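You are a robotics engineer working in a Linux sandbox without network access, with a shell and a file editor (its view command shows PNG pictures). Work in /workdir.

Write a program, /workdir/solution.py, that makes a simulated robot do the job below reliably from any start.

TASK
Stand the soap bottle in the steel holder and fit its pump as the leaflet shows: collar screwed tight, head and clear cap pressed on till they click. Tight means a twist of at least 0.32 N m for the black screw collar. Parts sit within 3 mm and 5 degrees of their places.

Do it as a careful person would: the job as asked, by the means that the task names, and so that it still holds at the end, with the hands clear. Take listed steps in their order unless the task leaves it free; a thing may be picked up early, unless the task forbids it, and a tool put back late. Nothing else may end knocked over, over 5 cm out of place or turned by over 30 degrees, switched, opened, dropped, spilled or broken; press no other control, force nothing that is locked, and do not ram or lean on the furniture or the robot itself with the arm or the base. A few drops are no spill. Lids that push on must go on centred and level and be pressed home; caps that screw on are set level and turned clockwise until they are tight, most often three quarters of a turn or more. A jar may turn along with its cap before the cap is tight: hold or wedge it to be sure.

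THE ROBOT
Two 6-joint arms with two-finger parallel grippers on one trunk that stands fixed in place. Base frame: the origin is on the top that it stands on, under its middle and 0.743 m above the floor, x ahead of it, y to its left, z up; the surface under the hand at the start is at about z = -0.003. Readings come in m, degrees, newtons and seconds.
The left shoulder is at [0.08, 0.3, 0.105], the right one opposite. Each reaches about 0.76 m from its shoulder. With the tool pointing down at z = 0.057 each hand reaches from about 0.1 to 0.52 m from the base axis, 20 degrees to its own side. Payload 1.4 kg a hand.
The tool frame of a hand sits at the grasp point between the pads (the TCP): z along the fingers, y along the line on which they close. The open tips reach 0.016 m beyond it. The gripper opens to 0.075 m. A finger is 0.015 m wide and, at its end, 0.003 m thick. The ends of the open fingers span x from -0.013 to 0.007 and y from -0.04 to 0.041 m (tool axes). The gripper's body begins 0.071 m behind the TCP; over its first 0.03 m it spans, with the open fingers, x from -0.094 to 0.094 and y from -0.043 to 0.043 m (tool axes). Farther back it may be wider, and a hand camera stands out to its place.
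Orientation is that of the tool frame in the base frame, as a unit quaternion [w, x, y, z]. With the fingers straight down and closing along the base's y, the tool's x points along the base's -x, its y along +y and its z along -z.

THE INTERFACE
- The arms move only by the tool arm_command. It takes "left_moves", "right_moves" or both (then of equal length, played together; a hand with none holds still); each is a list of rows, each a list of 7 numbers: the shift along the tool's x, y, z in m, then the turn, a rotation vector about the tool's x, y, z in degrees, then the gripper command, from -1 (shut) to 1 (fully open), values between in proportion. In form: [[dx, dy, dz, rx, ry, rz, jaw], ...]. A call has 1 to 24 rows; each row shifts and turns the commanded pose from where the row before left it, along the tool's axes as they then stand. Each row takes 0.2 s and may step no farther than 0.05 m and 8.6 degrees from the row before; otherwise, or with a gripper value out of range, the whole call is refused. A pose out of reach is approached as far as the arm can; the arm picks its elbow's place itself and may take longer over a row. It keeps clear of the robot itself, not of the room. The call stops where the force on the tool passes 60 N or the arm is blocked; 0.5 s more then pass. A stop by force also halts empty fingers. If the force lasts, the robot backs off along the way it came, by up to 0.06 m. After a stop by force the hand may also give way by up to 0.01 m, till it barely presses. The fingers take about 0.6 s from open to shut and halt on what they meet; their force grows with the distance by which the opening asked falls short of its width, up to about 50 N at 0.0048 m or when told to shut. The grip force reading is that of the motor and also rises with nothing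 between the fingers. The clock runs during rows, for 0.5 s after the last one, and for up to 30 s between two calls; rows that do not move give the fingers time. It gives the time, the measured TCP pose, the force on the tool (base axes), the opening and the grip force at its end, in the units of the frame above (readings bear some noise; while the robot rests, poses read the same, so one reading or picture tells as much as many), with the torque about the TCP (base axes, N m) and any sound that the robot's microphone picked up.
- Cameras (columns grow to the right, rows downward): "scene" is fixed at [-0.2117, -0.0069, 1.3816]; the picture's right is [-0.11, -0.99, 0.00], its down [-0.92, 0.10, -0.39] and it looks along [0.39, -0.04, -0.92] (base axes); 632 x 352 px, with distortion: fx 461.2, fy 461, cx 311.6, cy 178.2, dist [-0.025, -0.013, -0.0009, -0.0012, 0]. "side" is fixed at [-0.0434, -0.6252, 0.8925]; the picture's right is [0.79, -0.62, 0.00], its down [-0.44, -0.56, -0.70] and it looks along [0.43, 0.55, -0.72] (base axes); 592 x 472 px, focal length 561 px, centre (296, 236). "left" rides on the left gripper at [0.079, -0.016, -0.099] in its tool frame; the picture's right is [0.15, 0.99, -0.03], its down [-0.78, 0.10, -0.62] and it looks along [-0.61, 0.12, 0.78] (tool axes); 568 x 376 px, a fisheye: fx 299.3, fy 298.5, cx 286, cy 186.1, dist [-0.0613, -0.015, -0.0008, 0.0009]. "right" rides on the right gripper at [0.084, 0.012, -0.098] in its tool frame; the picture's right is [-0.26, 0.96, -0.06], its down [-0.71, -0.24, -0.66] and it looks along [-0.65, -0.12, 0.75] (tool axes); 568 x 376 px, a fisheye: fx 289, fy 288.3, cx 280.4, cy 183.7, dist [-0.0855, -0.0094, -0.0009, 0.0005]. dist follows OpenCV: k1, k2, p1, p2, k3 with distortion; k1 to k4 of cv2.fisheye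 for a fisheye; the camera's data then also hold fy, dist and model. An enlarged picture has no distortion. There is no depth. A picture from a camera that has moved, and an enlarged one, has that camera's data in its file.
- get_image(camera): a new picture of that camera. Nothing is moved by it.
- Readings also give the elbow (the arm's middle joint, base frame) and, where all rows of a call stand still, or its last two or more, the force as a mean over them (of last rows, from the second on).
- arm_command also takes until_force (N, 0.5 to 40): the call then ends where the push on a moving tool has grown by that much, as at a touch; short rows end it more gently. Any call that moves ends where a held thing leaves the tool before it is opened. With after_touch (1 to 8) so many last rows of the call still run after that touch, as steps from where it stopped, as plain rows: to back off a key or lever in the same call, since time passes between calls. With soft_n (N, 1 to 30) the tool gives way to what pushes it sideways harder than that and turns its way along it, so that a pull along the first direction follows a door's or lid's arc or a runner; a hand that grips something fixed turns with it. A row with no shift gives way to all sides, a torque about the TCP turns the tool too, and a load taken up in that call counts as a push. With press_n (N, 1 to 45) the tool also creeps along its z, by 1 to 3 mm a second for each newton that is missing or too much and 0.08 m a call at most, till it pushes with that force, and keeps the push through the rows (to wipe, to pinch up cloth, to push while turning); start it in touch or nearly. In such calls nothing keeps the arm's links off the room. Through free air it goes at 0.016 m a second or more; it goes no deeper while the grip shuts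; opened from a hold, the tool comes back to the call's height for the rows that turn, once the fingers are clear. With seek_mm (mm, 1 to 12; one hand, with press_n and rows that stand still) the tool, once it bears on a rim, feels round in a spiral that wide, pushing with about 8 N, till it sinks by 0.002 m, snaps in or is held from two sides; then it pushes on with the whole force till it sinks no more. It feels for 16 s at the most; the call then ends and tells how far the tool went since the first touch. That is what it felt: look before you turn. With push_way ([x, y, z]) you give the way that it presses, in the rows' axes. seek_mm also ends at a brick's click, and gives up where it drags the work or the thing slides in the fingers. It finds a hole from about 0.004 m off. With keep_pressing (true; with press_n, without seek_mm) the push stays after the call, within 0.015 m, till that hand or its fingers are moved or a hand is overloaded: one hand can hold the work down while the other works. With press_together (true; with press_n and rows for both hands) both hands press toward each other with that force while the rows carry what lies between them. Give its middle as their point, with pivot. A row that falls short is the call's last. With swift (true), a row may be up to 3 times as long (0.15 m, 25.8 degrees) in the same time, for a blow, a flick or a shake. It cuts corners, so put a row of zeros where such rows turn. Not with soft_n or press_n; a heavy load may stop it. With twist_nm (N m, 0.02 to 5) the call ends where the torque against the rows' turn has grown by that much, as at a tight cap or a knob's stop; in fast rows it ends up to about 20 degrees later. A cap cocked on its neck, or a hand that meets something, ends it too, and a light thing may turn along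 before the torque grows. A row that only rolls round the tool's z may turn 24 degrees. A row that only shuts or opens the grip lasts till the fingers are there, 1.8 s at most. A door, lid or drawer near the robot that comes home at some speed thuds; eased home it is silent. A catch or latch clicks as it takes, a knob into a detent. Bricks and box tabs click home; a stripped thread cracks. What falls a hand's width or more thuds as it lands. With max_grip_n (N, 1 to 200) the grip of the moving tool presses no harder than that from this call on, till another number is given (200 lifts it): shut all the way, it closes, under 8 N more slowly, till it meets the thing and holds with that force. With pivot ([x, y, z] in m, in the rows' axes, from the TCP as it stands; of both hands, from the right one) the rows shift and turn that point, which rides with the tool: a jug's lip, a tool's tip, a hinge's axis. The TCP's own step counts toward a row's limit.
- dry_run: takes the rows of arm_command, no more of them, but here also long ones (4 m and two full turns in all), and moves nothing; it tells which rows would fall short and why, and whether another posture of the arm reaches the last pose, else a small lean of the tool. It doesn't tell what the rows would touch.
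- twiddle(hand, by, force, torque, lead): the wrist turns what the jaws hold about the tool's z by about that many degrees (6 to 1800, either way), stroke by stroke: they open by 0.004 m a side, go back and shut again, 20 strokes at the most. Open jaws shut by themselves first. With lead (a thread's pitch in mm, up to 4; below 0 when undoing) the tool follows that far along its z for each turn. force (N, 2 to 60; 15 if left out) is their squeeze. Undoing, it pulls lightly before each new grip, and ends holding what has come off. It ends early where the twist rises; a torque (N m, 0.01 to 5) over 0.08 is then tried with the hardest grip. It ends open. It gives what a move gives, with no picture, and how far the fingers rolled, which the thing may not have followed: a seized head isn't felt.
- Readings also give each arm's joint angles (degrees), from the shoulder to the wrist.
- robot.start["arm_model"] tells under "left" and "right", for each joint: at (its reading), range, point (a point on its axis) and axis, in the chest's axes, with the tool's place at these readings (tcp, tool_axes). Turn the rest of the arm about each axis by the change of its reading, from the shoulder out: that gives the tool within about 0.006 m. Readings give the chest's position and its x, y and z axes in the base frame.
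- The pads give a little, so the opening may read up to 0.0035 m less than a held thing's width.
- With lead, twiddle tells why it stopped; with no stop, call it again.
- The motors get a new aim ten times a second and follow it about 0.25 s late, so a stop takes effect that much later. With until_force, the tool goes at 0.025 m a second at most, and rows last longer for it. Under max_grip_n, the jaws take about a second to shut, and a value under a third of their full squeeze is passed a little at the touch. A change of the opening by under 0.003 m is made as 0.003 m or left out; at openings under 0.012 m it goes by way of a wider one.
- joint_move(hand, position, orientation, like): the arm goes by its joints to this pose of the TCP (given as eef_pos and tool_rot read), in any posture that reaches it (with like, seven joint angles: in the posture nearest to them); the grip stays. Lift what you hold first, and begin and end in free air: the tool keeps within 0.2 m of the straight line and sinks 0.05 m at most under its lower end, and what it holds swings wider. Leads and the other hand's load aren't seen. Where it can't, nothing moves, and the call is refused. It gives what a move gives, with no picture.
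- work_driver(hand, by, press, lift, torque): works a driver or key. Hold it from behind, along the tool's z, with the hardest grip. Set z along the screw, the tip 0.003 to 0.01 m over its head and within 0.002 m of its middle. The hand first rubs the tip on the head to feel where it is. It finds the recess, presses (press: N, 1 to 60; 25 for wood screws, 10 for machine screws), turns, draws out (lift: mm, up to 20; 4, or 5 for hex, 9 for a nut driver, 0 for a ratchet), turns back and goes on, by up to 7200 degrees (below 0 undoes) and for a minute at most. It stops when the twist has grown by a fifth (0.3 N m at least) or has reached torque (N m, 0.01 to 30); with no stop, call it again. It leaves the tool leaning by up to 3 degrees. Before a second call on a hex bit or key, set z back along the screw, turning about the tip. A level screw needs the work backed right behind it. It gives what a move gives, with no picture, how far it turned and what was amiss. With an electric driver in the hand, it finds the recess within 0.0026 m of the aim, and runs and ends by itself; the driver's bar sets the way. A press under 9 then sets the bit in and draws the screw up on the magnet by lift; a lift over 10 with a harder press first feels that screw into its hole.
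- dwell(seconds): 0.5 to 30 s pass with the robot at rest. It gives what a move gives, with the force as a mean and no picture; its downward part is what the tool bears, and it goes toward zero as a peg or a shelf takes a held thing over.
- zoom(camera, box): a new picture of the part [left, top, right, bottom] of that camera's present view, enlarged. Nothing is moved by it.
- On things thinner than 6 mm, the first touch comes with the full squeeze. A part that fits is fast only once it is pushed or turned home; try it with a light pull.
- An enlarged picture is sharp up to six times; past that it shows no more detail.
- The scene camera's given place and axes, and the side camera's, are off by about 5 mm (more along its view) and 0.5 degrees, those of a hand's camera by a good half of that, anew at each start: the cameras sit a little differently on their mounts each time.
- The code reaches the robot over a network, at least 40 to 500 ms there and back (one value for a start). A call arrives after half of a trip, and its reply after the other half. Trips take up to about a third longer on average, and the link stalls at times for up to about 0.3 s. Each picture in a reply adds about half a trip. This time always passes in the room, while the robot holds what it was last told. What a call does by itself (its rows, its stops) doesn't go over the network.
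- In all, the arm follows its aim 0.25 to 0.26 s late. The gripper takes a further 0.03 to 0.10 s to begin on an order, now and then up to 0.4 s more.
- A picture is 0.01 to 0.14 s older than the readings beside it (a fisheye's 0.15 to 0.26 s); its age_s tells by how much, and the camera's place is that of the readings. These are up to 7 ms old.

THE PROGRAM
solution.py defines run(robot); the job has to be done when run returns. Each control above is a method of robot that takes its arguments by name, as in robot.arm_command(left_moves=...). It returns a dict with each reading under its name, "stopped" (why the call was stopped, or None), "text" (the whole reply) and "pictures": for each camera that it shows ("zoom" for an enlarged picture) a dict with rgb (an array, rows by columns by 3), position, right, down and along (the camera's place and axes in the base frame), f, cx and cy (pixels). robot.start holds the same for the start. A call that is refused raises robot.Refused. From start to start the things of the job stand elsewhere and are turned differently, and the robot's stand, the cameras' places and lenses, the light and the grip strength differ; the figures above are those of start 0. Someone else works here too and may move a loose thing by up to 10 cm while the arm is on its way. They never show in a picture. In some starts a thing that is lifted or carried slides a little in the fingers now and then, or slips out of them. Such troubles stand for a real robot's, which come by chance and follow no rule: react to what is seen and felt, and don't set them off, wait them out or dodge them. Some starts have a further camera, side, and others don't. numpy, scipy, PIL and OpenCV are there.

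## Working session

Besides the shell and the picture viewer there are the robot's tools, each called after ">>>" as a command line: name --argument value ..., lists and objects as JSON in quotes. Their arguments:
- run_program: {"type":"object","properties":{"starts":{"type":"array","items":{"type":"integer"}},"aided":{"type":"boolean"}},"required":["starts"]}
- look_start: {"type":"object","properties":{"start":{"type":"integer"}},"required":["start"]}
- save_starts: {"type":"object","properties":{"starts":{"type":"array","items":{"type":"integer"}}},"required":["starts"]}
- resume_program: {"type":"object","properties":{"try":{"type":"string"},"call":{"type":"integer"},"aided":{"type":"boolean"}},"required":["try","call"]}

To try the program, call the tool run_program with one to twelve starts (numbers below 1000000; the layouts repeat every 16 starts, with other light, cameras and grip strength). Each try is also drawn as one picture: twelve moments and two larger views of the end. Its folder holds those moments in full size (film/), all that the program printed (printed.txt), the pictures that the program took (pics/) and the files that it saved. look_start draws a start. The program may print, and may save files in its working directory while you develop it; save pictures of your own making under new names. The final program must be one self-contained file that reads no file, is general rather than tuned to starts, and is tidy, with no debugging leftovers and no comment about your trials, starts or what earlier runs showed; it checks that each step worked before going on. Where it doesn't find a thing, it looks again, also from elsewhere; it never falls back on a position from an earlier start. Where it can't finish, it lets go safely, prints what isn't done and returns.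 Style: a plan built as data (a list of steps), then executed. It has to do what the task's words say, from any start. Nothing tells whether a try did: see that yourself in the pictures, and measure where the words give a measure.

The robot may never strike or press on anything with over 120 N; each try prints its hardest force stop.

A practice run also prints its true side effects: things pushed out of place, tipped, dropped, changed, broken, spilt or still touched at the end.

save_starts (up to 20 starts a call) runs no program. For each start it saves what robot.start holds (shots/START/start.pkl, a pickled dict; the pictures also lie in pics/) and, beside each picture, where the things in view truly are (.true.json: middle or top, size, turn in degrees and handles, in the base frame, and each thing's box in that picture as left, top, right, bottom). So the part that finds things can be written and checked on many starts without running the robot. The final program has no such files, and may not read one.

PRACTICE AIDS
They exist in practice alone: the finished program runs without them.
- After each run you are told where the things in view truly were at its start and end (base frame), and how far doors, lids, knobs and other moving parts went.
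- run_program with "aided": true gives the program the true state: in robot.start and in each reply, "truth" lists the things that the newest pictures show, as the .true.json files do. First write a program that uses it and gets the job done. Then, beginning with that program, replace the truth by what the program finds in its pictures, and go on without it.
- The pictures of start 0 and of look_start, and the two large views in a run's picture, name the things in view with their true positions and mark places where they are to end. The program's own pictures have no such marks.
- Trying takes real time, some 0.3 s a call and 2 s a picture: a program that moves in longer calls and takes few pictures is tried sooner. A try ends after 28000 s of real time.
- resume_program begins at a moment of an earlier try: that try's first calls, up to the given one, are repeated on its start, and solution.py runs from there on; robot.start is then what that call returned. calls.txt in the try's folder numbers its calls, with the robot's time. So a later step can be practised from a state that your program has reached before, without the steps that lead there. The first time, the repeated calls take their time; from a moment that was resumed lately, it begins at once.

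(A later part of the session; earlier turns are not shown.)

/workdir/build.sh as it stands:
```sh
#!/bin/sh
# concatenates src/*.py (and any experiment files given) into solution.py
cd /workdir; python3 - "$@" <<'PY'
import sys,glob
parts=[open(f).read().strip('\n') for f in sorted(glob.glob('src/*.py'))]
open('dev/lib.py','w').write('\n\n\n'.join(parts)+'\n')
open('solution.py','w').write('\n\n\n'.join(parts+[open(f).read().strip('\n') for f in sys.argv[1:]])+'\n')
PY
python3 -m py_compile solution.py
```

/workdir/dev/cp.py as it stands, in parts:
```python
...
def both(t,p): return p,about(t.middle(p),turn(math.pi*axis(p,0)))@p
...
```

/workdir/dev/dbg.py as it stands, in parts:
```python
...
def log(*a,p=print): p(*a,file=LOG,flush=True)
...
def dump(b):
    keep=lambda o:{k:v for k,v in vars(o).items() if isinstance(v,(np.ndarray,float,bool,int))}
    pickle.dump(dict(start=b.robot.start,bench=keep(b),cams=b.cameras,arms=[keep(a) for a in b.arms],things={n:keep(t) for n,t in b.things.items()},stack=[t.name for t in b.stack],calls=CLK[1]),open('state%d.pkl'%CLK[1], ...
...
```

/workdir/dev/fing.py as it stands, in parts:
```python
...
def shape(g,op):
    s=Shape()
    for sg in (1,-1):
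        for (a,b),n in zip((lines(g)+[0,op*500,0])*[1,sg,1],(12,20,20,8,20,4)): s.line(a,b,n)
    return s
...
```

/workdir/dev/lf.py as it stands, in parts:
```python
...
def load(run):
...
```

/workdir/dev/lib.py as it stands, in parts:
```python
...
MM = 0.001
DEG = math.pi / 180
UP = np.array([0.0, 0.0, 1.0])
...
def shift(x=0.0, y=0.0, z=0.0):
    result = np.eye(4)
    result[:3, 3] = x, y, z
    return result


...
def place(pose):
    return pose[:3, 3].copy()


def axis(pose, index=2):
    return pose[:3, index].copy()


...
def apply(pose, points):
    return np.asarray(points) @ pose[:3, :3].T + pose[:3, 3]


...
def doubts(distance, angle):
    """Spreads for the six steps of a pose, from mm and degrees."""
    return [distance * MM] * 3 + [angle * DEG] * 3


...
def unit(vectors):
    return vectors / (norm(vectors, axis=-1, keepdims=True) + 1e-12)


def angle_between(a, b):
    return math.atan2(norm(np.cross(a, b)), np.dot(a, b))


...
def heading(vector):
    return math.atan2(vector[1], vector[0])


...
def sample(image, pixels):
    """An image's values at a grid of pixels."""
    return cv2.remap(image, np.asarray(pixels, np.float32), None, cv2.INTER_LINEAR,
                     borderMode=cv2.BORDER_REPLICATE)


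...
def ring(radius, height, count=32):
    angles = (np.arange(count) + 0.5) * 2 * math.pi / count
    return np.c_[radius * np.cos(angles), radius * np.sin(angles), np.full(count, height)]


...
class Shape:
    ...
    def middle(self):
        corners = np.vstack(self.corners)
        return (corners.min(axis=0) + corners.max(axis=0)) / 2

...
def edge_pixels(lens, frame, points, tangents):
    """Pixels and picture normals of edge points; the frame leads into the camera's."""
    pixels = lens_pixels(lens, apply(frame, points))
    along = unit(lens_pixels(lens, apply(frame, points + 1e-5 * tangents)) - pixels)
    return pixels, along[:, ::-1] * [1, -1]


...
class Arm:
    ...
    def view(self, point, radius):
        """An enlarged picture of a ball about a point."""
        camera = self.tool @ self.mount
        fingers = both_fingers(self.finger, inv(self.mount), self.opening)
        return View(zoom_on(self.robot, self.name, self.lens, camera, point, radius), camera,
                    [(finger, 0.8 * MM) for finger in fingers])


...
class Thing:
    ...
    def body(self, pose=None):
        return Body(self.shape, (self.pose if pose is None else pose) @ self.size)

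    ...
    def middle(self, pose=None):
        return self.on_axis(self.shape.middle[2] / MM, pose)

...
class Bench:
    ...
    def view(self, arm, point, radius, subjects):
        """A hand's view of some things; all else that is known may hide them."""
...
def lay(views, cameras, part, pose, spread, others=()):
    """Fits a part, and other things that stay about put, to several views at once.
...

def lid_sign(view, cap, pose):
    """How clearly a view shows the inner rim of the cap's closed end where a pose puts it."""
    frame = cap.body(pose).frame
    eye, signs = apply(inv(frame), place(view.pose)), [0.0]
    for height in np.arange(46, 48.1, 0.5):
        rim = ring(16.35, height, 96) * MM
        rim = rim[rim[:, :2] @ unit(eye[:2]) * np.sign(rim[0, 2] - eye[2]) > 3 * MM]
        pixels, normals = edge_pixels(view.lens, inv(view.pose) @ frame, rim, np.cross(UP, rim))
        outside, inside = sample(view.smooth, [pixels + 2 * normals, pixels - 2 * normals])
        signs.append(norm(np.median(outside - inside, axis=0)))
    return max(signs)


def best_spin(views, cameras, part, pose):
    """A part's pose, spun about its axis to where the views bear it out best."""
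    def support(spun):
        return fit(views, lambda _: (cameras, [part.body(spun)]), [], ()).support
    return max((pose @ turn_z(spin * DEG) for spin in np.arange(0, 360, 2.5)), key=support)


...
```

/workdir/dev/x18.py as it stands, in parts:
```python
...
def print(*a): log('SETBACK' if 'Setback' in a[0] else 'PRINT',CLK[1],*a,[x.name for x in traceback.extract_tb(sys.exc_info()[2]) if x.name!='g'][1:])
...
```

```bash
cd /workdir && cat dev/cp.py dev/cp2.py dev/cp3.py dev/cp4.py dev/hd.py dev/x18.py dev/x26.py dev/x25.py dev/dbg.py dev/d.py; ls data/cap | head; ls data
```

```text
import sys; sys.path.insert(0,'dev')
from hd import *
def both(t,p): return p,about(t.middle(p),turn(math.pi*axis(p,0)))@p
if __name__=='__main__':
  ims=[]
  for f in sys.argv[1:]:
    D,t,V=load('runs/%s_cap.pkl'%f);m,P,sure=recognise(V,t,D['point'])
    print(f,int(heading(axis(P))/DEG),sure,np.array([[lid_sign(v,t,w) for v in V] for w in both(t,P)]).ravel()*100,'view angle',[int(angle_between(axis(P),place(v.pose)-t.middle(P))/DEG) for v in V])
    ims+=[crop(v,t,P,r=.036,n=360,dots=False) for v in V[:2]]
  sheet(ims,4)
import sys,os; sys.path.insert(0,'dev')
from cp import *
os.makedirs('data/cap',exist_ok=True)
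for f in sys.argv[1:]:
    D,t,V=load(f);m,P,sure=recognise(V,t,D['point'])
    pickle.dump((f,m.scores,P,sure),open('data/cap/'+f[5:].replace('/','_'),'wb'))
import sys,os,glob; sys.path.insert(0,'dev')
from cp import *
H=np.arange(41,56.1,.25)
def prof(view,cap,pose,r):
    frame=cap.body(pose).frame;eye=apply(inv(frame),place(view.pose));out=[]
    for h in H:
        rim=ring(r,h,96)*MM;rim=rim[rim[:,:2]@unit(eye[:2])*np.sign(.048-eye[2])>8*MM]
        px,n=edge_pixels(view.lens,inv(view.pose)@frame,rim,np.cross(UP,rim));o,i=sample(view.smooth,[px+2*n,px-2*n]);out.append(np.median(o-i,axis=0))
    return np.array(out)
if __name__=='__main__':
    R=[]
    for g in sorted(glob.glob('data/cap/*')):
        f,sc,P,sure=pickle.load(open(g,'rb'))
        if sc.mean()<.38: continue
        D,t,V=load(f);W=both(t,P)
        R.append((f[5:-8],sc.mean(),sure,[sum(lid_sign(v,t,w) for v in V) for w in W],np.array([[[prof(v,t,w,r) for r in(16.35,18.5)] for v in V] for w in W]),[angle_between(axis(P),place(v.pose)-t.middle(P))/DEG for v in V]))
    pickle.dump(R,open('data/capprof.pkl','wb'))
import pickle,numpy as np
np.set_printoptions(precision=0,suppress=True,linewidth=220)
R=pickle.load(open('data/capprof.pkl','rb'));H=np.arange(41,56.1,.25);out=[]
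for f,sc,sure,old,Pr,ang in R:
    I,O=Pr[:,:,0],Pr[:,:,1]
    S=np.max([np.sqrt(np.maximum((I[:,:,8:42]*O[:,:,8+k:42+k]).sum(-1),0)).max(-1) for k in (9,11)],0)
    n=np.linalg.norm;M=np.max([np.minimum(n(I[:,:,8:42],axis=-1),n(O[:,:,8+k:42+k],axis=-1)).max(-1) for k in (9,11)],0)
    out.append((M[0].sum()/M[1].sum(),f,sc,sure,np.array(old)*100,S.ravel()*100,M.ravel()*100,np.array(ang)))
out.sort(key=lambda o:o[0])
for o in out[:16]: print('%.2f %s %.2f'%o[:3],*o[3:])
print(len(out),np.percentile([o[0] for o in out],[25,50,75]))
import sys,time; sys.path.insert(0,'dev')
from tr import *
import lib
np.set_printoptions(precision=2,suppress=True,linewidth=190)
F=finger_shape()
def load(path):
    D=pickle.load(open(path,'rb'));t=all_things()[D['name']];t.size=scaled(D['scale'])
    return D,t,[View(s['pic'],s['T'],[(Body(F,f),.8*MM) for f in s['fingers']]) for s in D['views']]
def crop(v,t,P,cam=None,r=.02,n=300,dots=True):
    cam=v.pose if cam is None else cam;c=lens_pixels(v.lens,apply(inv(cam),t.middle(P)));k=n/(2*r*v.magnification(t.middle(P)))
    im=cv2.warpAffine(v.rgb,np.c_[k*np.eye(2),n/2-k*c],(n,n),flags=cv2.INTER_CUBIC).astype(float);lo,hi=np.percentile(im,[1,99.8]);im=np.uint8(np.clip((im-lo)/(hi-lo),0,1)*255)
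    B=t.body(P)
    if dots:
        for u in (lens_pixels(v.lens,apply(inv(cam)@B.frame,visible_edges(B,place(cam),[B])[0]))-c)*k+n/2: cv2.circle(im,tuple(np.round(u*8).astype(int)),8,(255,0,0),-1,cv2.LINE_AA,3)
    return im
def sheet(ims,cols,name='v/a.png'):
    ims=ims+[ims[0]*0]*(-len(ims)%cols);cv2.imwrite(name,np.vstack([np.hstack(ims[i:i+cols]) for i in range(0,len(ims),cols)])[...,::-1])
_carry=carry_out
def print(*a): log('SETBACK' if 'Setback' in a[0] else 'PRINT',CLK[1],*a,[x.name for x in traceback.extract_tb(sys.exc_info()[2]) if x.name!='g'][1:])
def carry_out(b,step):
    if not hasattr(b,'inst'): b.inst=1;instrument(b);take(b.robot.start)
    try: r=_carry(b,step)
    except Exception: log('Error',traceback.format_exc()[-1500:]);r=False
    if step.action.__name__ in('set_on','screw_tight','press_on'): state(b)
    return r
import os
KK=int(os.getcwd().split('start')[-1])
DROPS={83:'bottle! collar',84:'bottle! head',85:'bottle cap',86:'pump head',87:'pump cap',89:'pump collar',90:'bottle pump',91:'collar head cap',92:'collar head cap',93:'pump head cap'}
TODO=DROPS[KK].split();_bring=bring;RNG=np.random.default_rng(KK)
def bring(b,arm,part):
    for n in [n for n in TODO if n.strip('!')==part.name][:1]:
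        TODO.remove(n);_,low=next(ways_to_seat(b,arm,part,arm.hold,2*DEG));q=arm.q;path=[]
        for s in b.route(arm,arm.needed(shift(z=(part.seat.stops[0]-part.seat.rest)*MM*b.scale)@low),True) or []: path+=list(arm.spaced(q,s,.5));q=s
        f=RNG.uniform(.1,1);arm.follow(path[:1+int(f*len(path))])
        if '!' in n:
            for sg in (1,-1):
                T=arm.tool@turn_y(sg*30*DEG)
                if arm.joints(T) is not None: arm.line(T);break
        ld,arm.load=arm.load,None;arm.grip(arm.opening+.014)
        try: arm.play([arm.aim]*4);arm.grip(0)
        except Setback: pass
        arm.load=ld;log('DROPPED',part.name,'%.2f'%f,CLK[1]);state(b)
    return _bring(b,arm,part)
FROM={'72':('053_start72/state528',11),'88':('053_start88/state635',11)}
def run(robot):
    import os
    k=os.getcwd().split('start')[-1];path,first=FROM[k]
    b=restore(robot,path);b.inst=1
    for step in PLAN[first:]:
        if not carry_out(b,step): break
import pickle,time,traceback,sys
np.set_printoptions(precision=2,suppress=True,linewidth=190)
LOG=open('log.txt','w')
def log(*a,p=print): p(*a,file=LOG,flush=True)
NM={'bottle board':'rack','cap board':'board'}
TRUTH={}
def take(r):
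    for t in r.get('truth') or []: TRUTH[NM.get(t['name'],t['name'].split()[-1])]=t
def truth(robot):
    if not TRUTH: return
    for c in ('side','scene'):
        if c in robot.start['pictures']: take(robot.get_image(camera=c))
def err(t,pose=None):
    if t.name not in TRUTH or (t.pose is None and pose is None): return '?'
    pose=t.pose if pose is None else pose;tr=TRUTH[t.name]
    m=apply(t.body(pose).frame,t.shape.middle);c=np.array(tr['centre'])
    if t.name=='leaflet': c=apply(at(c,turn_z(tr['yaw']*DEG)),-np.array(tr['size'])/2);m=place(pose)
    return '%s%s t%d/%d'%(t.name,((m-c)*1000).round(0).astype(int),angle_between(axis(pose),UP)/DEG,tr['tilt'])
def draw(view,bodies,cam=None):
    cam=view.pose if cam is None else cam
    im=(255*np.clip(view.rgb/np.percentile(view.rgb,99.7),0,1)**0.8).astype(np.uint8)
    for b in bodies:
        P,D=visible_edges(b,place(cam),bodies,view.screens(cam))
        for u in lens_pixels(view.lens,apply(inv(cam)@b.frame,P)):
            if np.abs(u).max()<3000: cv2.circle(im,tuple(np.round(u*8).astype(int)),9,(255,0,0),-1,cv2.LINE_AA,3)
    return im
def keep(name,im): cv2.imwrite(name+'.jpg',im[...,::-1])
def plain(v): return dict(pic=v.lens,T=v.pose)
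CLK=[0,0];SHOT=[0];LAST={}
def state(b):
    if not TRUTH: return
    truth(b.robot);h=np.array(TRUTH['holder']['centre'])
    log('TRUE',*['%s%s y%d t%d'%(n,((np.array(TRUTH[n]['centre'])-h*(n!='holder'))*1000).round().astype(int),TRUTH[n]['yaw'],TRUTH[n]['tilt']) for n in ('holder','bottle','pump','collar','head','cap') if n in TRUTH])
def shot(tag,views,bodies,cams):
    SHOT[0]+=1;ims=[cv2.resize(draw(v,bodies,c),(480,480)) for v,c in zip(views,cams)];keep('m%03d_%s'%(SHOT[0],tag),np.hstack(ims));return '#%d'%SHOT[0]
def dump(b):
    keep=lambda o:{k:v for k,v in vars(o).items() if isinstance(v,(np.ndarray,float,bool,int))}
    pickle.dump(dict(start=b.robot.start,bench=keep(b),cams=b.cameras,arms=[keep(a) for a in b.arms],things={n:keep(t) for n,t in b.things.items()},stack=[t.name for t in b.stack],calls=CLK[1]),open('state%d.pkl'%CLK[1],'wb'))
def restore(robot,path):
    d=pickle.load(open('/workdir/runs/'+path+'.pkl','rb'));now=dict(robot.start);robot.start.update(d['start']);b=Bench(robot)
    vars(b).update(d['bench']);b.cameras=d['cams'];b.stack=[b.things[n] for n in d['stack']];CLK[1]=d['calls']
    for a,v in zip(b.arms,d['arms']): vars(a).update(v);q=a.q;a.note(now);log('restored',(a.q-q)/DEG)
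    for n,v in d['things'].items(): vars(b.things[n]).update(v)
    instrument(b);take(now);return b
def instrument(b):
    G=globals();R=b.robot
    class P:
        def __getattr__(s,k):
            f=getattr(R,k)
            if k not in('arm_command','zoom','get_image','dwell','dry_run'): return f
            def g(**kw):
                r=f(**kw);CLK[1]+=1;CLK[0]=r.get('clock',CLK[0])
                if r.get('stopped') or r.get('heard'): log('   !!',CLK,r.get('stopped'),r.get('heard'))
                if k!='dry_run' and 'out of reach' in r['text']: log('   OOR',[l for l in r['text'].split('\n') if 'reach' in l],len(kw.get('left_moves') or kw['right_moves']),LAST.get('goal'))
                return r
            return g
    b.robot=P()
    for a in b.arms: a.robot=b.robot
    def wrapf(name,after=None,before=None,ns=G):
        f=ns[name] if ns is G else getattr(ns,name)
        def g(*a,**k):
            if before: before(*a,**k)
            try: r=f(*a,**k)
            except Setback as e:
                if name=='measure': after(None,*a,**k)
                raise
            if after: after(r,*a,**k)
            return r
        g.__name__=name
        if ns is G: G[name]=g
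        else: setattr(ns,name,g)
    def mf(part,h): m=misfit(b,part,h);return 'side %.1f z %.1f tilt %.1f spin %.1f'%(m[0]*1e3,m[1]*1e3/b.scale+h,m[2]/DEG,m[3]/DEG)
    wrapf('lay',lambda r,views,cams,part,pose,spread,others=():(LAST.get('views') is not views or r[0].support>LAST['r'][0].support) and LAST.update(r=r,views=views,things=[part,*others]))
    def am(r,bench,arms,part,tilt,stack=()):
        m,P=LAST['r'];n=len(arms);a=arms[0]
        log('  meas',CLK[1],part.name,shot(part.name,LAST['views'],[t.body(p) for t,p in zip(LAST['things'],P[n:])],P),'sc',m.scores[:,0],m.scores[:,-1] if stack else '',mf(part,0)+(' P%.2f'%(misfit(b,b.things['pump'],0)[1]*1e3/b.scale) if len(stack)>2 else '') if stack else 'at %s t%.0f'%((part.middle()*1000).round(1),part.tilt/DEG),'hold %s'%(apply(inv(a.tool),part.on_axis(part.grip.heights[0]))*1000).round(1))
    wrapf('measure',am)
    def ar(r,views,part,point): log('  recog',CLK[1],part.name,shot('r'+part.name,views,[part.body(r[1])],[v.pose for v in views]),r[0].scores.ravel(),'sup %d'%r[0].support,r[2],(part.middle(r[1])*1000).round(),'t%d h%d'%(angle_between(axis(r[1]),UP)/DEG,heading(axis(r[1]))/DEG))
    def dr(views,part,point):
        if part.name in('head','cap','collar'):
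            truth(b.robot);pickle.dump(dict(name=part.name,point=point,scale=b.scale,truth=TRUTH.get(part.name),ground=b.ground(point),views=[dict(pic=v.lens,T=v.pose,fingers=[r[0].frame for r in v.riders]) for v in views]),open('rec%d_%s.pkl'%(CLK[1],part.name),'wb'))
    wrapf('recognise',ar,dr)
    wrapf('plan_grasp',lambda r,bench,part:log(' plan',part.name,r[0].name,'direct' if r[2] is None else 'LAYOVER %d'%(r[2]/DEG),'q',(r[0].joints(r[1])/DEG).round(),'lean %d'%(angle_between(axis(r[1]),-UP)/DEG)))
    wrapf('watch',lambda r,*a:log(' watch',*[(x.name,(x.q/DEG).round()) for x in r]))
    wrapf('plan_screwing',lambda r,*a:log(' screw',r[0].name,'arc',len(r[1])*6-6,'helper',(b.other(r[0]).joints(r[2])/DEG).round()))
    wrapf('push',lambda r,a,p,f:log('  push',CLK[1],f,'click' if r else '','F',a.force),ns=Arm)
    wrapf('grip',lambda r,a,w,f=200:w<a.opening-.002 and log('  gripped %.1f'%(a.opening*1000)),ns=Arm)
    wrapf('travel',None,lambda b,a,q:LAST.update(goal=((a.q/DEG).round(),(q/DEG).round())),ns=Bench)
    TQ=[]
    wrapf('note',lambda r,a,rep:TQ.append(a.torque[2]),ns=Arm)
    wrapf('stroke',lambda r,a,*k:log('  stroke',CLK[1],r,' '.join('%d'%(100*t) for t in TQ),'F',a.force),lambda *a:TQ.clear())
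    for n in ('set_on','screw_tight','press_on'): wrapf(n,None,lambda bench,part,n=n:log('==',n,part.name,CLK,'cpu %d rss %d'%(time.process_time(),__import__('resource').getrusage(0).ru_maxrss/1024)) or dump(b))
    wrapf('fit',lambda r,views,*a:len(views)>6 and log('calib',len(views),np.sort(r.scores[:-1].T)[:,-2],r.scores[-1],'least',r.scores.max(1).min()))
    wrapf('survey',lambda r,b:truth(b.robot) or log('survey',CLK,*[err(t) for t in b.things.values()]))
    wrapf('inspect',lambda r,b,t:r or log(' not there',t.name,CLK[1]))
    wrapf('plan_view',lambda r,rob,name,cam:log(' planview',name,CLK[1]) or keep('plan%d'%CLK[1],r.rgb))
    wrapf('stand_down',lambda r,b:log(' stood down',CLK[1]) or state(b))
    PLAN[:]=[s._replace(action=G[s.action.__name__]) for s in PLAN]
import sys,glob,re
for d in sorted(glob.glob('runs/%s_*'%sys.argv[1])):
    print('--',d);n=None;last=None
    for l in open(d+'/log.txt'):
        l=re.sub(' +',' ',l.strip())
        if l.startswith('DROPPED'): n=l.split()[1];print(l,end=' ')
        elif n and l.startswith('TRUE'): print(re.search(n+r'\[[^\]]*\] \S+ \S+',l)[0]);n=None
        elif re.match('SETBACK|PRINT|Error|OOR',l) and 'not in the fingers' not in l:
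            m=re.sub(r"Setback in the step '[^']*': |'",'',l)[:190];k=m.split(' ',2)[-1]
            print('  (again)' if k==last else m);last=k
051_start45_rec101_cap.pkl
051_start45_rec639_cap.pkl
051_start45_rec672_cap.pkl
051_start53_rec581_cap.pkl
051_start53_rec92_cap.pkl
051_start57_rec738_cap.pkl
051_start57_rec97_cap.pkl
051_start58_rec635_cap.pkl
051_start58_rec90_cap.pkl
051_start60_rec122_cap.pkl
cap
capprof.pkl
survey0.pkl
survey1.pkl
survey10.pkl
survey11.pkl
survey12.pkl
survey13.pkl
survey14.pkl
survey15.pkl
survey2.pkl
survey3.pkl
survey4.pkl
survey5.pkl
survey6.pkl
survey7.pkl
survey8.pkl
survey9.pkl
```

```bash
cd /workdir && python3 dev/cp4.py && python3 dev/cp.py 057_start86/rec100 057_start84/rec1305 057_start85/rec102 057_start93/rec1010
```

```text
0.21 057_start84/rec960 0.42 False [12. 11.] [ 4.  2.  5. 13.] [ 2.  1.  3. 12.] [ 83. 129.]
0.25 057_start91/rec1075 0.48 True [53.  3.] [ 3.  3. 16.  3.] [ 2.  1. 11.  2.] [84. 49.]
0.27 057_start86/rec100 0.52 True [38. 11.] [ 6.  4. 13. 14.] [ 5.  2. 12. 13.] [76. 49.]
0.55 057_start84/rec1305 0.43 True [19.  5.] [ 3.  2.  9. 10.  3.  6.] [1. 2. 6. 6. 3. 7.] [ 70. 107.  78.]
0.87 057_start85/rec102 0.44 True [10.  2.] [6. 4. 3. 6.] [5. 3. 3. 6.] [52. 74.]
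0.88 057_start93/rec1010 0.58 True [24. 11.] [19. 16. 27. 25.] [16. 13. 24.  9.] [45. 51.]
0.92 057_start84/rec1179 0.53 True [40.  3.] [12.  6. 19.  4.] [ 9.  5. 14.  2.] [87. 47.]
1.02 057_start84/rec995 0.39 True [19.  3.] [4. 3. 4. 1.] [3. 1. 2. 1.] [84. 47.]
1.16 051_start60/rec745 0.53 False [8. 6.] [5. 6. 3. 5.] [4. 4. 3. 4.] [111.  55.]
1.19 057_start93/rec902 0.46 False [7. 6.] [1. 8. 5. 6.] [2. 7. 5. 3.] [126.  81.]
1.43 057_start84/rec1084 0.40 False [6. 6.] [12.  8. 11.  2.] [10.  7. 10.  1.] [91. 47.]
1.47 051_start60/rec122 0.55 False [8. 4.] [4. 6. 3. 3.] [3. 4. 2. 3.] [110.  60.]
1.57 057_start93/rec914 0.47 False [10.  9.] [6. 8. 9. 7. 2. 2.] [3. 7. 6. 7. 2. 1.] [99. 73. 48.]
1.60 051_start53/rec92 0.58 True [11.  3.] [6. 5. 3. 2.] [4. 4. 3. 2.] [49. 75.]
1.71 051_start60/rec129 0.53 False [13.  7.] [4. 8. 5. 3. 4. 4.] [4. 5. 5. 2. 3. 3.] [110.  60. 133.]
1.80 057_start84/rec1478 0.52 True [15.  2.] [ 9.  8. 11.  4.] [14.  7. 10.  1.] [92. 48.]
85 [2. 4. 8.]
057_start86/rec100 92 True [35.09  2.42  0.69 10.32] view angle [76, 48]
057_start84/rec1305 153 True [ 0.76  2.8  15.92  2.2   2.51  0.79] view angle [69, 107, 78]
057_start85/rec102 164 True [7.63 2.4  1.2  0.88] view angle [52, 74]
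057_start93/rec1010 139 True [12.23 11.92  7.7   3.48] view angle [44, 51]
```

View /workdir/v/a.png

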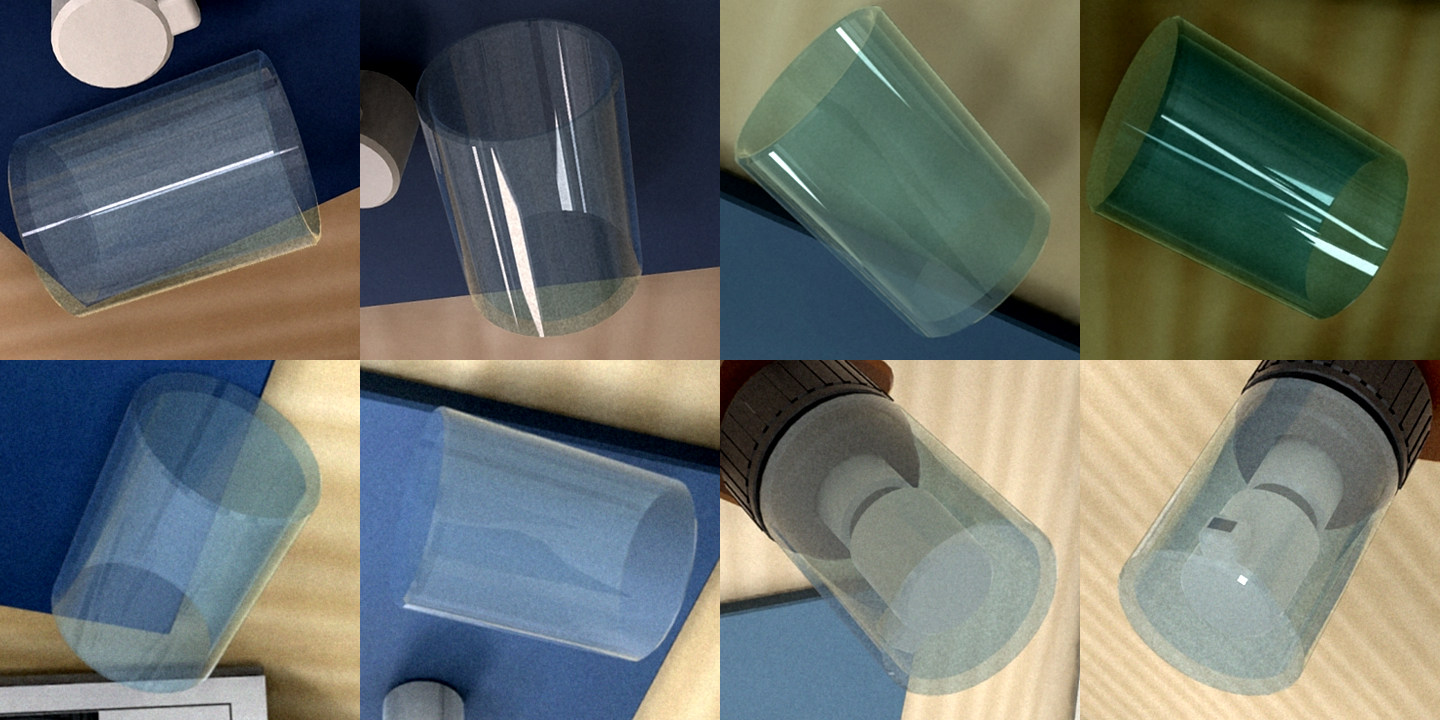

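```bash
cd /workdir && cat > dev/cp5.py <<'E'
import sys,os,glob; sys.path.insert(0,'dev')
from cp import *
def step(view,cam,frame,r,h):
    eye=apply(inv(frame),place(cam));rim=ring(r,h,96)*MM;rim=rim[rim[:,:2]@unit(eye[:2])*np.sign(.048-eye[2])>8*MM]
    px,n=edge_pixels(view.lens,inv(cam)@frame,rim,np.cross(UP,rim));o,i=sample(view.smooth,[px+2*n,px-2*n]);return np.median(o-i,axis=0)
H=np.arange(41,56.1,.25)
R=[]
for g in sorted(glob.glob('data/cap/*'))[int(sys.argv[1])::2]:
    f,sc,P,sure=pickle.load(open(g,'rb'))
    if sc.mean()<.38: continue
    D,t,V=load(f);row=[]
    for w in both(t,P):
        m,(*cams,p)=max((lay(V,[v.pose for v in V],t,w@shift(z=d*MM),doubts(3,8)) for d in(-2.7,0,2.7)),key=lambda r:r[0].support)
        row.append((m.support,(t.middle(p)-t.middle(P))@axis(P)/MM,np.array([[[step(v,c,t.body(p).frame,r,h) for h in H] for r in(16.35,18.6)] for v,c in zip(V,cams)])))
    R.append((f[5:-8],row))
pickle.dump(R,open('data/capfit%s.pkl'%sys.argv[1],'wb'))
E
(OMP_NUM_THREADS=1 python3 dev/cp5.py 0 & OMP_NUM_THREADS=1 python3 dev/cp5.py 1; wait); cat > dev/cp6.py <<'E'
import pickle,numpy as np
np.set_printoptions(precision=0,suppress=True,linewidth=220)
R=pickle.load(open('data/capfit0.pkl','rb'))+pickle.load(open('data/capfit1.pkl','rb'));H=np.arange(41,56.1,.25);n=np.linalg.norm;out=[]
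for f,row in R:
    Pr=np.array([r[2] for r in row]);I=n(Pr[:,:,0],axis=-1)[...,(H>=46.3)&(H<=47.8)].max(-1);O=n(Pr[:,:,1],axis=-1)[...,(H>=49)&(H<=50.5)].max(-1)
    out.append((row[0][0]-row[1][0],f,'%.1f %.1f'%(row[0][1],row[1][1]),I.ravel()*100,O.ravel()*100))
out.sort(key=lambda o:o[0])
for o in out[:28]: print('%.0f'%o[0],*o[1:])
print(np.percentile([o[0] for o in out],[25,50,75]))
E
python3 dev/cp6.py
```

```text
-27 057_start86/rec100 0.9 -2.2 [43.  6. 13. 14.] [ 1.  2. 20. 18.]
-20 057_start84/rec995 -0.6 2.7 [41.  1.  0.  2.] [ 1.  5.  2. 12.]
-14 057_start93/rec902 0.4 0.1 [1. 7. 8. 4.] [10. 11. 13. 18.]
-10 057_start84/rec960 1.8 0.4 [53.  1.  1. 17.] [ 1. 15.  2. 20.]
-7 057_start84/rec1305 0.0 -2.9 [ 1.  1. 18.  9.  3.  8.] [21. 12.  1. 23. 22. 11.]
1 057_start91/rec1075 -0.1 -3.1 [44.  5. 11.  2.] [ 2.  2. 24.  9.]
4 057_start84/rec1436 1.0 0.3 [18. 26.  1.  0.] [ 3.  9. 19. 43.]
6 053_start72/rec87 0.2 0.6 [11. 20.  1.  1.] [27. 26. 61. 34.]
10 057_start90/rec892 -0.0 -0.1 [5. 9. 2. 2.] [37. 18. 22. 17.]
10 057_start93/rec859 -0.4 1.0 [ 8. 11.  2.  1.] [ 6. 18. 19. 15.]
10 053_start76/rec608 0.0 0.2 [8. 3. 1. 2.] [12.  4.  7. 12.]
11 057_start85/rec102 0.2 -0.2 [9. 2. 1. 1.] [ 8.  3. 11. 35.]
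12 057_start90/rec115 -0.1 -0.2 [ 6.  8. 12.  1.  1.  2.] [24. 19. 22. 27. 17.  9.]
12 057_start90/rec108 -0.1 -0.1 [5. 8. 1. 2.] [23. 19. 28. 18.]
13 053_start88/rec216 0.1 0.1 [16. 17.  0.  1.] [15. 25. 49. 35.]
13 057_start85/rec922 -0.1 -2.8 [37.  3.  1.  2.] [27. 25.  1.  3.]
14 051_start64/rec85 0.0 0.4 [7. 7. 0. 1.] [ 7. 13. 10.  7.]
14 057_start84/rec1084 1.2 -1.9 [11. 18. 23.  1.] [16. 23.  6. 18.]
15 053_start76/rec95 0.1 0.2 [6. 4. 1. 1.] [13.  5.  7. 11.]
15 051_start67/rec89 1.5 -0.5 [10. 20.  1.  1.] [28. 27. 23. 25.]
16 051_start45/rec672 0.0 0.2 [6. 6. 1. 2.] [38.  6. 39.  1.]
16 051_start67/rec766 -0.2 -0.0 [ 2. 19.  1.  1.] [ 1. 26. 22. 23.]
16 057_start91/rec1036 0.1 -2.7 [ 9. 10.  1. 27.] [15. 17. 22.  1.]
16 057_start84/rec1179 -0.1 -0.0 [43.  1.  2.  2.] [ 7. 29. 12. 14.]
19 051_start60/rec745 0.1 -0.0 [4. 4. 2. 3.] [ 7. 12.  8.  9.]
19 051_start53/rec581 -0.1 -0.6 [13.  6.  3.  2.] [ 8.  5.  8. 12.]
20 057_start92/rec96 0.1 0.0 [7. 7. 1. 2.] [14.  6. 14. 15.]
20 053_start82/rec91 -0.1 -0.1 [28.  3.  1.  0.] [82. 49. 15. 18.]
[16. 27. 33.]
```

```bash
cd /workdir && python3 dev/cp.py 057_start84/rec1179 057_start84/rec995 057_start84/rec1436 057_start93/rec902
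```

```text
057_start84/rec1179 81 True [39.26  0.81  1.38  1.71] view angle [87, 46]
057_start84/rec995 86 True [18.43  0.75  1.76  1.48] view angle [84, 46]
057_start84/rec1436 -161 False [1.44 1.83 2.12 0.77] view angle [135, 132]
057_start93/rec902 0 False [0.97 5.85 3.29 2.46] view angle [125, 80]
```

View /workdir/v/a.png

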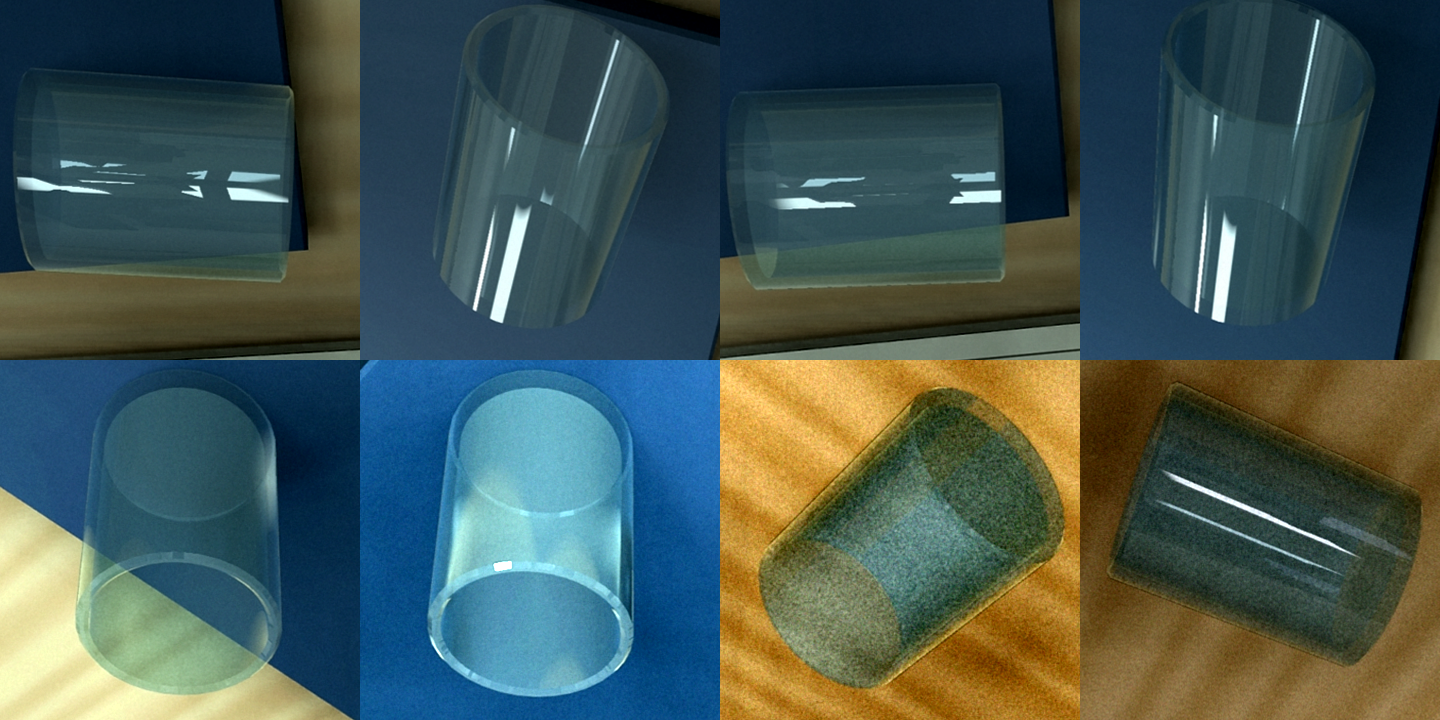

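```bash
cd /workdir && cat > dev/cp3.py <<'E'
import sys,os,glob; sys.path.insert(0,'dev')
from cp import *
H=np.arange(41,56.1,.25)
def prof(view,cap,pose,r):
    frame=cap.body(pose).frame;eye=apply(inv(frame),place(view.pose));out=[]
    a=heading(eye*np.sign(.048-eye[2]))+np.linspace(-75,75,60)*DEG
    for h in H:
        rim=np.c_[r*np.cos(a),r*np.sin(a),0*a+h]*MM
        px,n=edge_pixels(view.lens,inv(view.pose)@frame,rim,np.cross(UP,rim));o,i=sample(view.smooth,[px+2*n,px-2*n]);out.append(o-i)
    return np.array(out,np.float32)
if __name__=='__main__':
    R=[]
    for g in sorted(glob.glob('data/cap/*')):
        f,sc,P,sure=pickle.load(open(g,'rb'))
        if sc.mean()<.38: continue
        D,t,V=load(f);W=both(t,P)
        R.append((f[5:-8],sc.mean(),sure,[sum(lid_sign(v,t,w) for v in V) for w in W],np.array([[[prof(v,t,w,r) for r in(16.35,18.6)] for v in V] for w in W]),[angle_between(axis(P),place(v.pose)-t.middle(P))/DEG for v in V]))
    pickle.dump(R,open('data/capprof.pkl','wb'))
E
python3 dev/cp3.py; cat > dev/cp4.py <<'E'
import pickle,numpy as np,itertools
np.set_printoptions(precision=0,suppress=True,linewidth=220)
R=pickle.load(open('data/capprof.pkl','rb'));H=np.arange(41,56.1,.25);n=np.linalg.norm
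WRONG='86/rec100 84/rec995 84/rec960 84/rec1305 91/rec1075 84/rec1179 93/rec902'.split()
def ev(seg,cut,ks,how,show=0):
  out=[]
  for f,sc,sure,old,Pr,ang in R:
    if f[9:] in WRONG: Pr=Pr[::-1]
    P=Pr[...,cut:60-cut,:];P=n(np.median(P.reshape(*P.shape[:4],seg,-1,3),axis=-2),axis=-1)
    I,O=P[:,:,0],P[:,:,1]
    M=np.max([how(I[:,:,8:42],O[:,:,8+k:42+k]).max(-1) for k in ks],0)
    out.append((M[0].sum()/M[1].sum(),f,M.ravel()*100,np.array(ang)))
  out.sort(key=lambda o:o[0])
  for o in out[:show]: print('%.2f %s'%o[:2],*o[2:])
  return ' '.join('%.1f'%o[0] for o in out[:10])+' | %.1f %.1f'%tuple(np.percentile([o[0] for o in out],[25,50]))
HOW=dict(min=lambda I,O:np.minimum(I,O).min(-1),geo=lambda I,O:np.exp(np.log(np.minimum(I,O)+1e-3).mean(-1)),med=lambda I,O:np.median(np.minimum(I,O),-1))
if __name__=='__main__':
  for seg,cut,ks,h in itertools.product((1,3,6),(0,6),((10,),(9,11)),HOW):
    if seg>1 or h=='min': print(seg,cut,ks,h,ev(seg,cut,ks,HOW[h]))
E
python3 dev/cp4.py
```

```text
1 0 (10,) min 0.9 0.9 1.0 1.4 1.6 1.7 1.7 1.8 1.8 1.9 | 2.7 4.4
1 0 (9, 11) min 0.8 0.9 1.2 1.4 1.4 1.5 1.5 1.5 1.6 1.7 | 2.4 3.9
1 6 (10,) min 0.7 0.7 1.0 1.3 1.6 1.6 1.7 1.8 1.8 1.8 | 2.5 5.1
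1 6 (9, 11) min 0.7 0.8 0.8 1.1 1.2 1.4 1.4 1.5 1.7 1.7 | 2.2 4.5
3 0 (10,) min 0.7 1.0 1.0 1.2 1.2 1.2 1.3 1.6 1.6 1.7 | 2.3 4.2
3 0 (10,) geo 0.9 1.2 1.3 1.3 1.4 1.4 1.4 1.5 1.7 1.8 | 2.7 3.7
3 0 (10,) med 1.0 1.1 1.3 1.3 1.4 1.5 1.6 1.6 1.8 1.9 | 2.6 4.2
3 0 (9, 11) min 0.6 0.9 1.0 1.1 1.2 1.3 1.3 1.4 1.5 1.7 | 2.6 4.3
3 0 (9, 11) geo 0.8 1.0 1.2 1.3 1.4 1.4 1.5 1.6 1.7 1.7 | 2.5 3.7
3 0 (9, 11) med 0.9 1.0 1.2 1.4 1.4 1.4 1.4 1.4 1.5 1.9 | 2.4 3.9
3 6 (10,) min 0.7 1.1 1.3 1.3 1.5 1.5 1.7 1.7 1.9 2.1 | 3.0 4.4
3 6 (10,) geo 0.8 1.1 1.2 1.5 1.5 1.5 1.5 1.7 1.9 2.0 | 2.6 4.0
3 6 (10,) med 0.9 0.9 1.1 1.1 1.4 1.4 1.5 1.6 1.6 1.7 | 2.8 4.4
3 6 (9, 11) min 0.8 1.2 1.2 1.3 1.5 1.5 1.5 1.6 1.9 2.1 | 2.6 4.4
3 6 (9, 11) geo 0.8 1.0 1.1 1.4 1.5 1.5 1.5 1.6 1.8 1.9 | 2.5 3.9
3 6 (9, 11) med 0.9 1.0 1.0 1.0 1.4 1.4 1.4 1.6 1.7 1.7 | 2.5 4.0
6 0 (10,) min 0.7 1.0 1.1 1.1 1.2 1.2 1.3 1.3 1.3 1.5 | 2.3 4.0
6 0 (10,) geo 0.8 1.0 1.2 1.2 1.2 1.3 1.7 1.8 1.8 1.8 | 2.7 3.5
6 0 (10,) med 0.6 1.1 1.2 1.2 1.3 1.3 1.3 1.6 1.8 1.9 | 2.5 3.7
6 0 (9, 11) min 0.8 0.9 1.0 1.0 1.1 1.1 1.2 1.3 1.3 1.4 | 2.3 3.7
6 0 (9, 11) geo 0.8 0.9 1.1 1.3 1.3 1.3 1.6 1.7 1.7 1.8 | 2.3 3.3
6 0 (9, 11) med 0.6 0.9 1.1 1.2 1.2 1.3 1.4 1.4 1.7 1.7 | 2.5 3.7
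6 6 (10,) min 0.5 0.6 0.7 0.8 0.8 0.9 1.4 1.4 1.5 1.6 | 2.7 5.0
6 6 (10,) geo 1.0 1.2 1.3 1.4 1.4 1.5 1.5 1.5 1.6 1.7 | 2.6 3.9
6 6 (10,) med 1.0 1.4 1.4 1.4 1.4 1.5 1.5 1.6 1.7 2.0 | 2.6 4.1
6 6 (9, 11) min 0.4 0.6 0.7 0.7 0.8 0.8 1.3 1.4 1.5 1.6 | 2.7 4.6
6 6 (9, 11) geo 0.9 1.1 1.2 1.3 1.4 1.4 1.4 1.5 1.5 1.5 | 2.4 3.5
6 6 (9, 11) med 1.0 1.2 1.3 1.4 1.4 1.5 1.5 1.6 1.6 1.6 | 2.5 3.7
```

```bash
cd /workdir && cat dev/ed.py && python3 - <<'E'
import sys; sys.path.insert(0,'dev')
from ed import *
cut('82','def lid_sign','def best_spin','''def lid_sign(view, cap, pose):
    """How clearly a view shows the cap's closed end about where a pose puts it: that end has two rims."""
    frame, arc = cap.body(pose).frame, ring(1, 0, 360)
    eye = apply(inv(frame), place(view.pose))
    arc = arc[arc[:, :2] @ unit(eye[:2]) * np.sign(48 * MM - eye[2]) > 0.25]

    def contrast(radius, height):
        rim = (radius * arc + height * UP) * MM
        pixels, normals = edge_pixels(view.lens, inv(view.pose) @ frame, rim, np.cross(UP, arc))
        outside, inside = sample(view.smooth, [pixels + 2 * normals, pixels - 2 * normals])
        return norm(np.median(outside - inside, axis=0))
    return max(min(contrast(16.35, height), contrast(18.6, height + 2.5)) for height in np.arange(43, 51.3, 0.25))


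''')
E
./build.sh; cat > dev/cp7.py <<'E'
import sys,os,glob; sys.path.insert(0,'dev')
from cp import *
WRONG='86/rec100 84/rec995 84/rec960 84/rec1305 91/rec1075 84/rec1179 93/rec902'.split();out=[]
for g in sorted(glob.glob('data/cap/*')):
    f,sc,P,sure=pickle.load(open(g,'rb'))
    if sc.mean()<.38: continue
    D,t,V=load(f);W=both(t,P)[::-1 if f[14:-8] in WRONG else 1];S=np.array([[lid_sign(v,t,w) for v in V] for w in W]);a,b=S.sum(1)
    out.append((a/b,f[5:-8],a>1.8*b+.015,S.ravel()*100))
out.sort(key=lambda o:o[0])
for o in out[:14]: print('%.1f'%o[0],*o[1:])
print(sum(o[2] for o in out),len(out))
E
python3 dev/cp7.py; grep -n "recog\|SETBACK\|plan cap" runs/057_start84/log.txt | sed -n '/ 960 /,$p' | cut -c1-170
```

```text
def sub(f,a,b,n=1):
    import glob
    f=f if '/' in f else glob.glob(f'/workdir/src/{f}*')[0]
    s=open(f).read(); assert a in s,(f,a); open(f,'w').write(s.replace(a,b,n))
def cut(f,a,b,new):
    import glob
    f=f if '/' in f else glob.glob(f'/workdir/src/{f}*')[0]
    s=open(f).read(); i=s.index(a); j=s.index(b,i) if b else len(s); open(f,'w').write(s[:i]+new+s[j:])
0.9 057_start93/rec902 False [3.5  2.31 1.52 4.72]
0.9 057_start84/rec1084 False [4.5  4.6  8.18 1.43]
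1.0 057_start85/rec102 False [4.24 2.53 2.45 4.48]
1.3 057_start93/rec1010 False [15.06 12.05 11.79  8.36]
1.6 051_start60/rec745 False [4.51 4.38 2.12 3.3 ]
1.8 057_start87/rec911 False [2.63 2.42 1.87 1.  ]
1.8 057_start93/rec914 False [2.47 5.04 5.73 4.76 1.67 1.09]
1.8 057_start84/rec1305 False [3.64 2.66 5.74 1.06 1.45 4.21]
1.8 057_start84/rec1179 False [13.01  2.12  6.55  1.78]
1.9 053_start81/rec613 False [ 3.02 11.33  4.01  3.74]
2.0 051_start60/rec129 False [3.59 4.53 4.08 1.84 2.32 1.88]
2.1 057_start84/rec995 False [1.77 1.37 0.85 0.67]
2.1 057_start87/rec919 False [2.17 3.04 5.19 1.8  0.97 2.21]
2.1 053_start81/rec86 True [ 3.14 12.95  3.96  3.56]
71 85
188:  recog 960 cap #94 [0.3  0.53] sup 50 False [ 343. -308.   15.] t89 h84
189:  recog 968 cap #95 [0.41 0.45 0.19] sup 37 True [ 341. -306.   12.] t90 h84
192:  recog 995 cap #96 [0.47 0.31] sup 36 True [ 337. -302.   14.] t88 h86
193: plan cap right direct q [ 23.  22.  23.  61. -25. -55.] lean 29
205:SETBACK 1043 Setback in the step 'set the clear cap on the collar': the right arm: out of reach. ['set_on', 'line_up', 'settle', 'play']
208:  recog 1074 holder #105 [0.62 0.44] sup 365 True [256. -98.  71.] t0 h-157
210:  recog 1084 cap #106 [0.24 0.57] sup 45 False [ 333. -295.   14.] t91 h-98
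211:  recog 1092 cap #107 [0.31 0.27 0.23] sup -7 True [ 333. -292.    9.] t83 h86
214:  recog 1121 cap #108 [0.28 0.31] sup 4 True [177. 108.  -5.] t90 h111
216:  recog 1133 cap #109 [0.33 0.39] sup 27 True [ 334. -293.   12.] t88 h81
217:  recog 1141 cap #110 [0.34 0.37 0.28] sup 25 True [ 332. -293.   13.] t88 h81
219:  recog 1154 cap #111 [0.24 0.31] sup -3 True [ 14. 215.  15.] t82 h-91
222:  recog 1179 cap #112 [0.59 0.48] sup 85 True [ 328. -292.   16.] t90 h81
223: plan cap right direct q [ 23.  22.  21.  63. -21. -50.] lean 26
237:SETBACK 1238 Setback in the step 'set the clear cap on the collar': the cap is not in the fingers. ['set_on', 'line_up', 'settle', 'play']
240:  recog 1256 holder #123 [0.61 0.44] sup 366 True [ 255. -102.   74.] t0 h140
242:  recog 1264 cap #124 [0.24 0.21] sup -8 False [ 266. -101.  106.] t78 h-165
245:  recog 1292 cap #125 [0.46 0.29] sup 32 True [ 312. -233.    7.] t86 h153
246:  recog 1300 cap #126 [0.45 0.23 0.45] sup 50 False [ 314. -234.    7.] t86 h155
247:  recog 1305 cap #127 [0.35 0.46 0.5 ] sup 83 True [ 312. -231.    4.] t88 h153
248: plan cap right direct q [ 31. -14.  58.  22. -34.  54.] lean 42
261:SETBACK 1362 Setback in the step 'set the clear cap on the collar': the cap can't be lined up. ['set_on', 'line_up']
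264:  recog 1397 holder #138 [0.59 0.43] sup 348 True [257. -99.  71.] t0 h-121
266:  recog 1409 cap #139 [0.34 0.36] sup 23 True [ 260. -382.   30.] t3 h175
269:  recog 1436 cap #140 [0.39 0.44] sup 49 False [ 263. -379.   21.] t176 h-161
270:  recog 1444 cap #141 [0.49 0.32 0.33] sup 53 True [ 262. -377.   22.] t177 h152
271: plan cap right LAYOVER 90 q [ -2.  24.  23.  70. -16. -32.] lean 30
278:  recog 1478 cap #147 [0.54 0.49] sup 80 True [ 282. -490.    9.] t90 h47
279: plan cap right direct q [-18.  25.  21.  60. -25. -58.] lean 29
```

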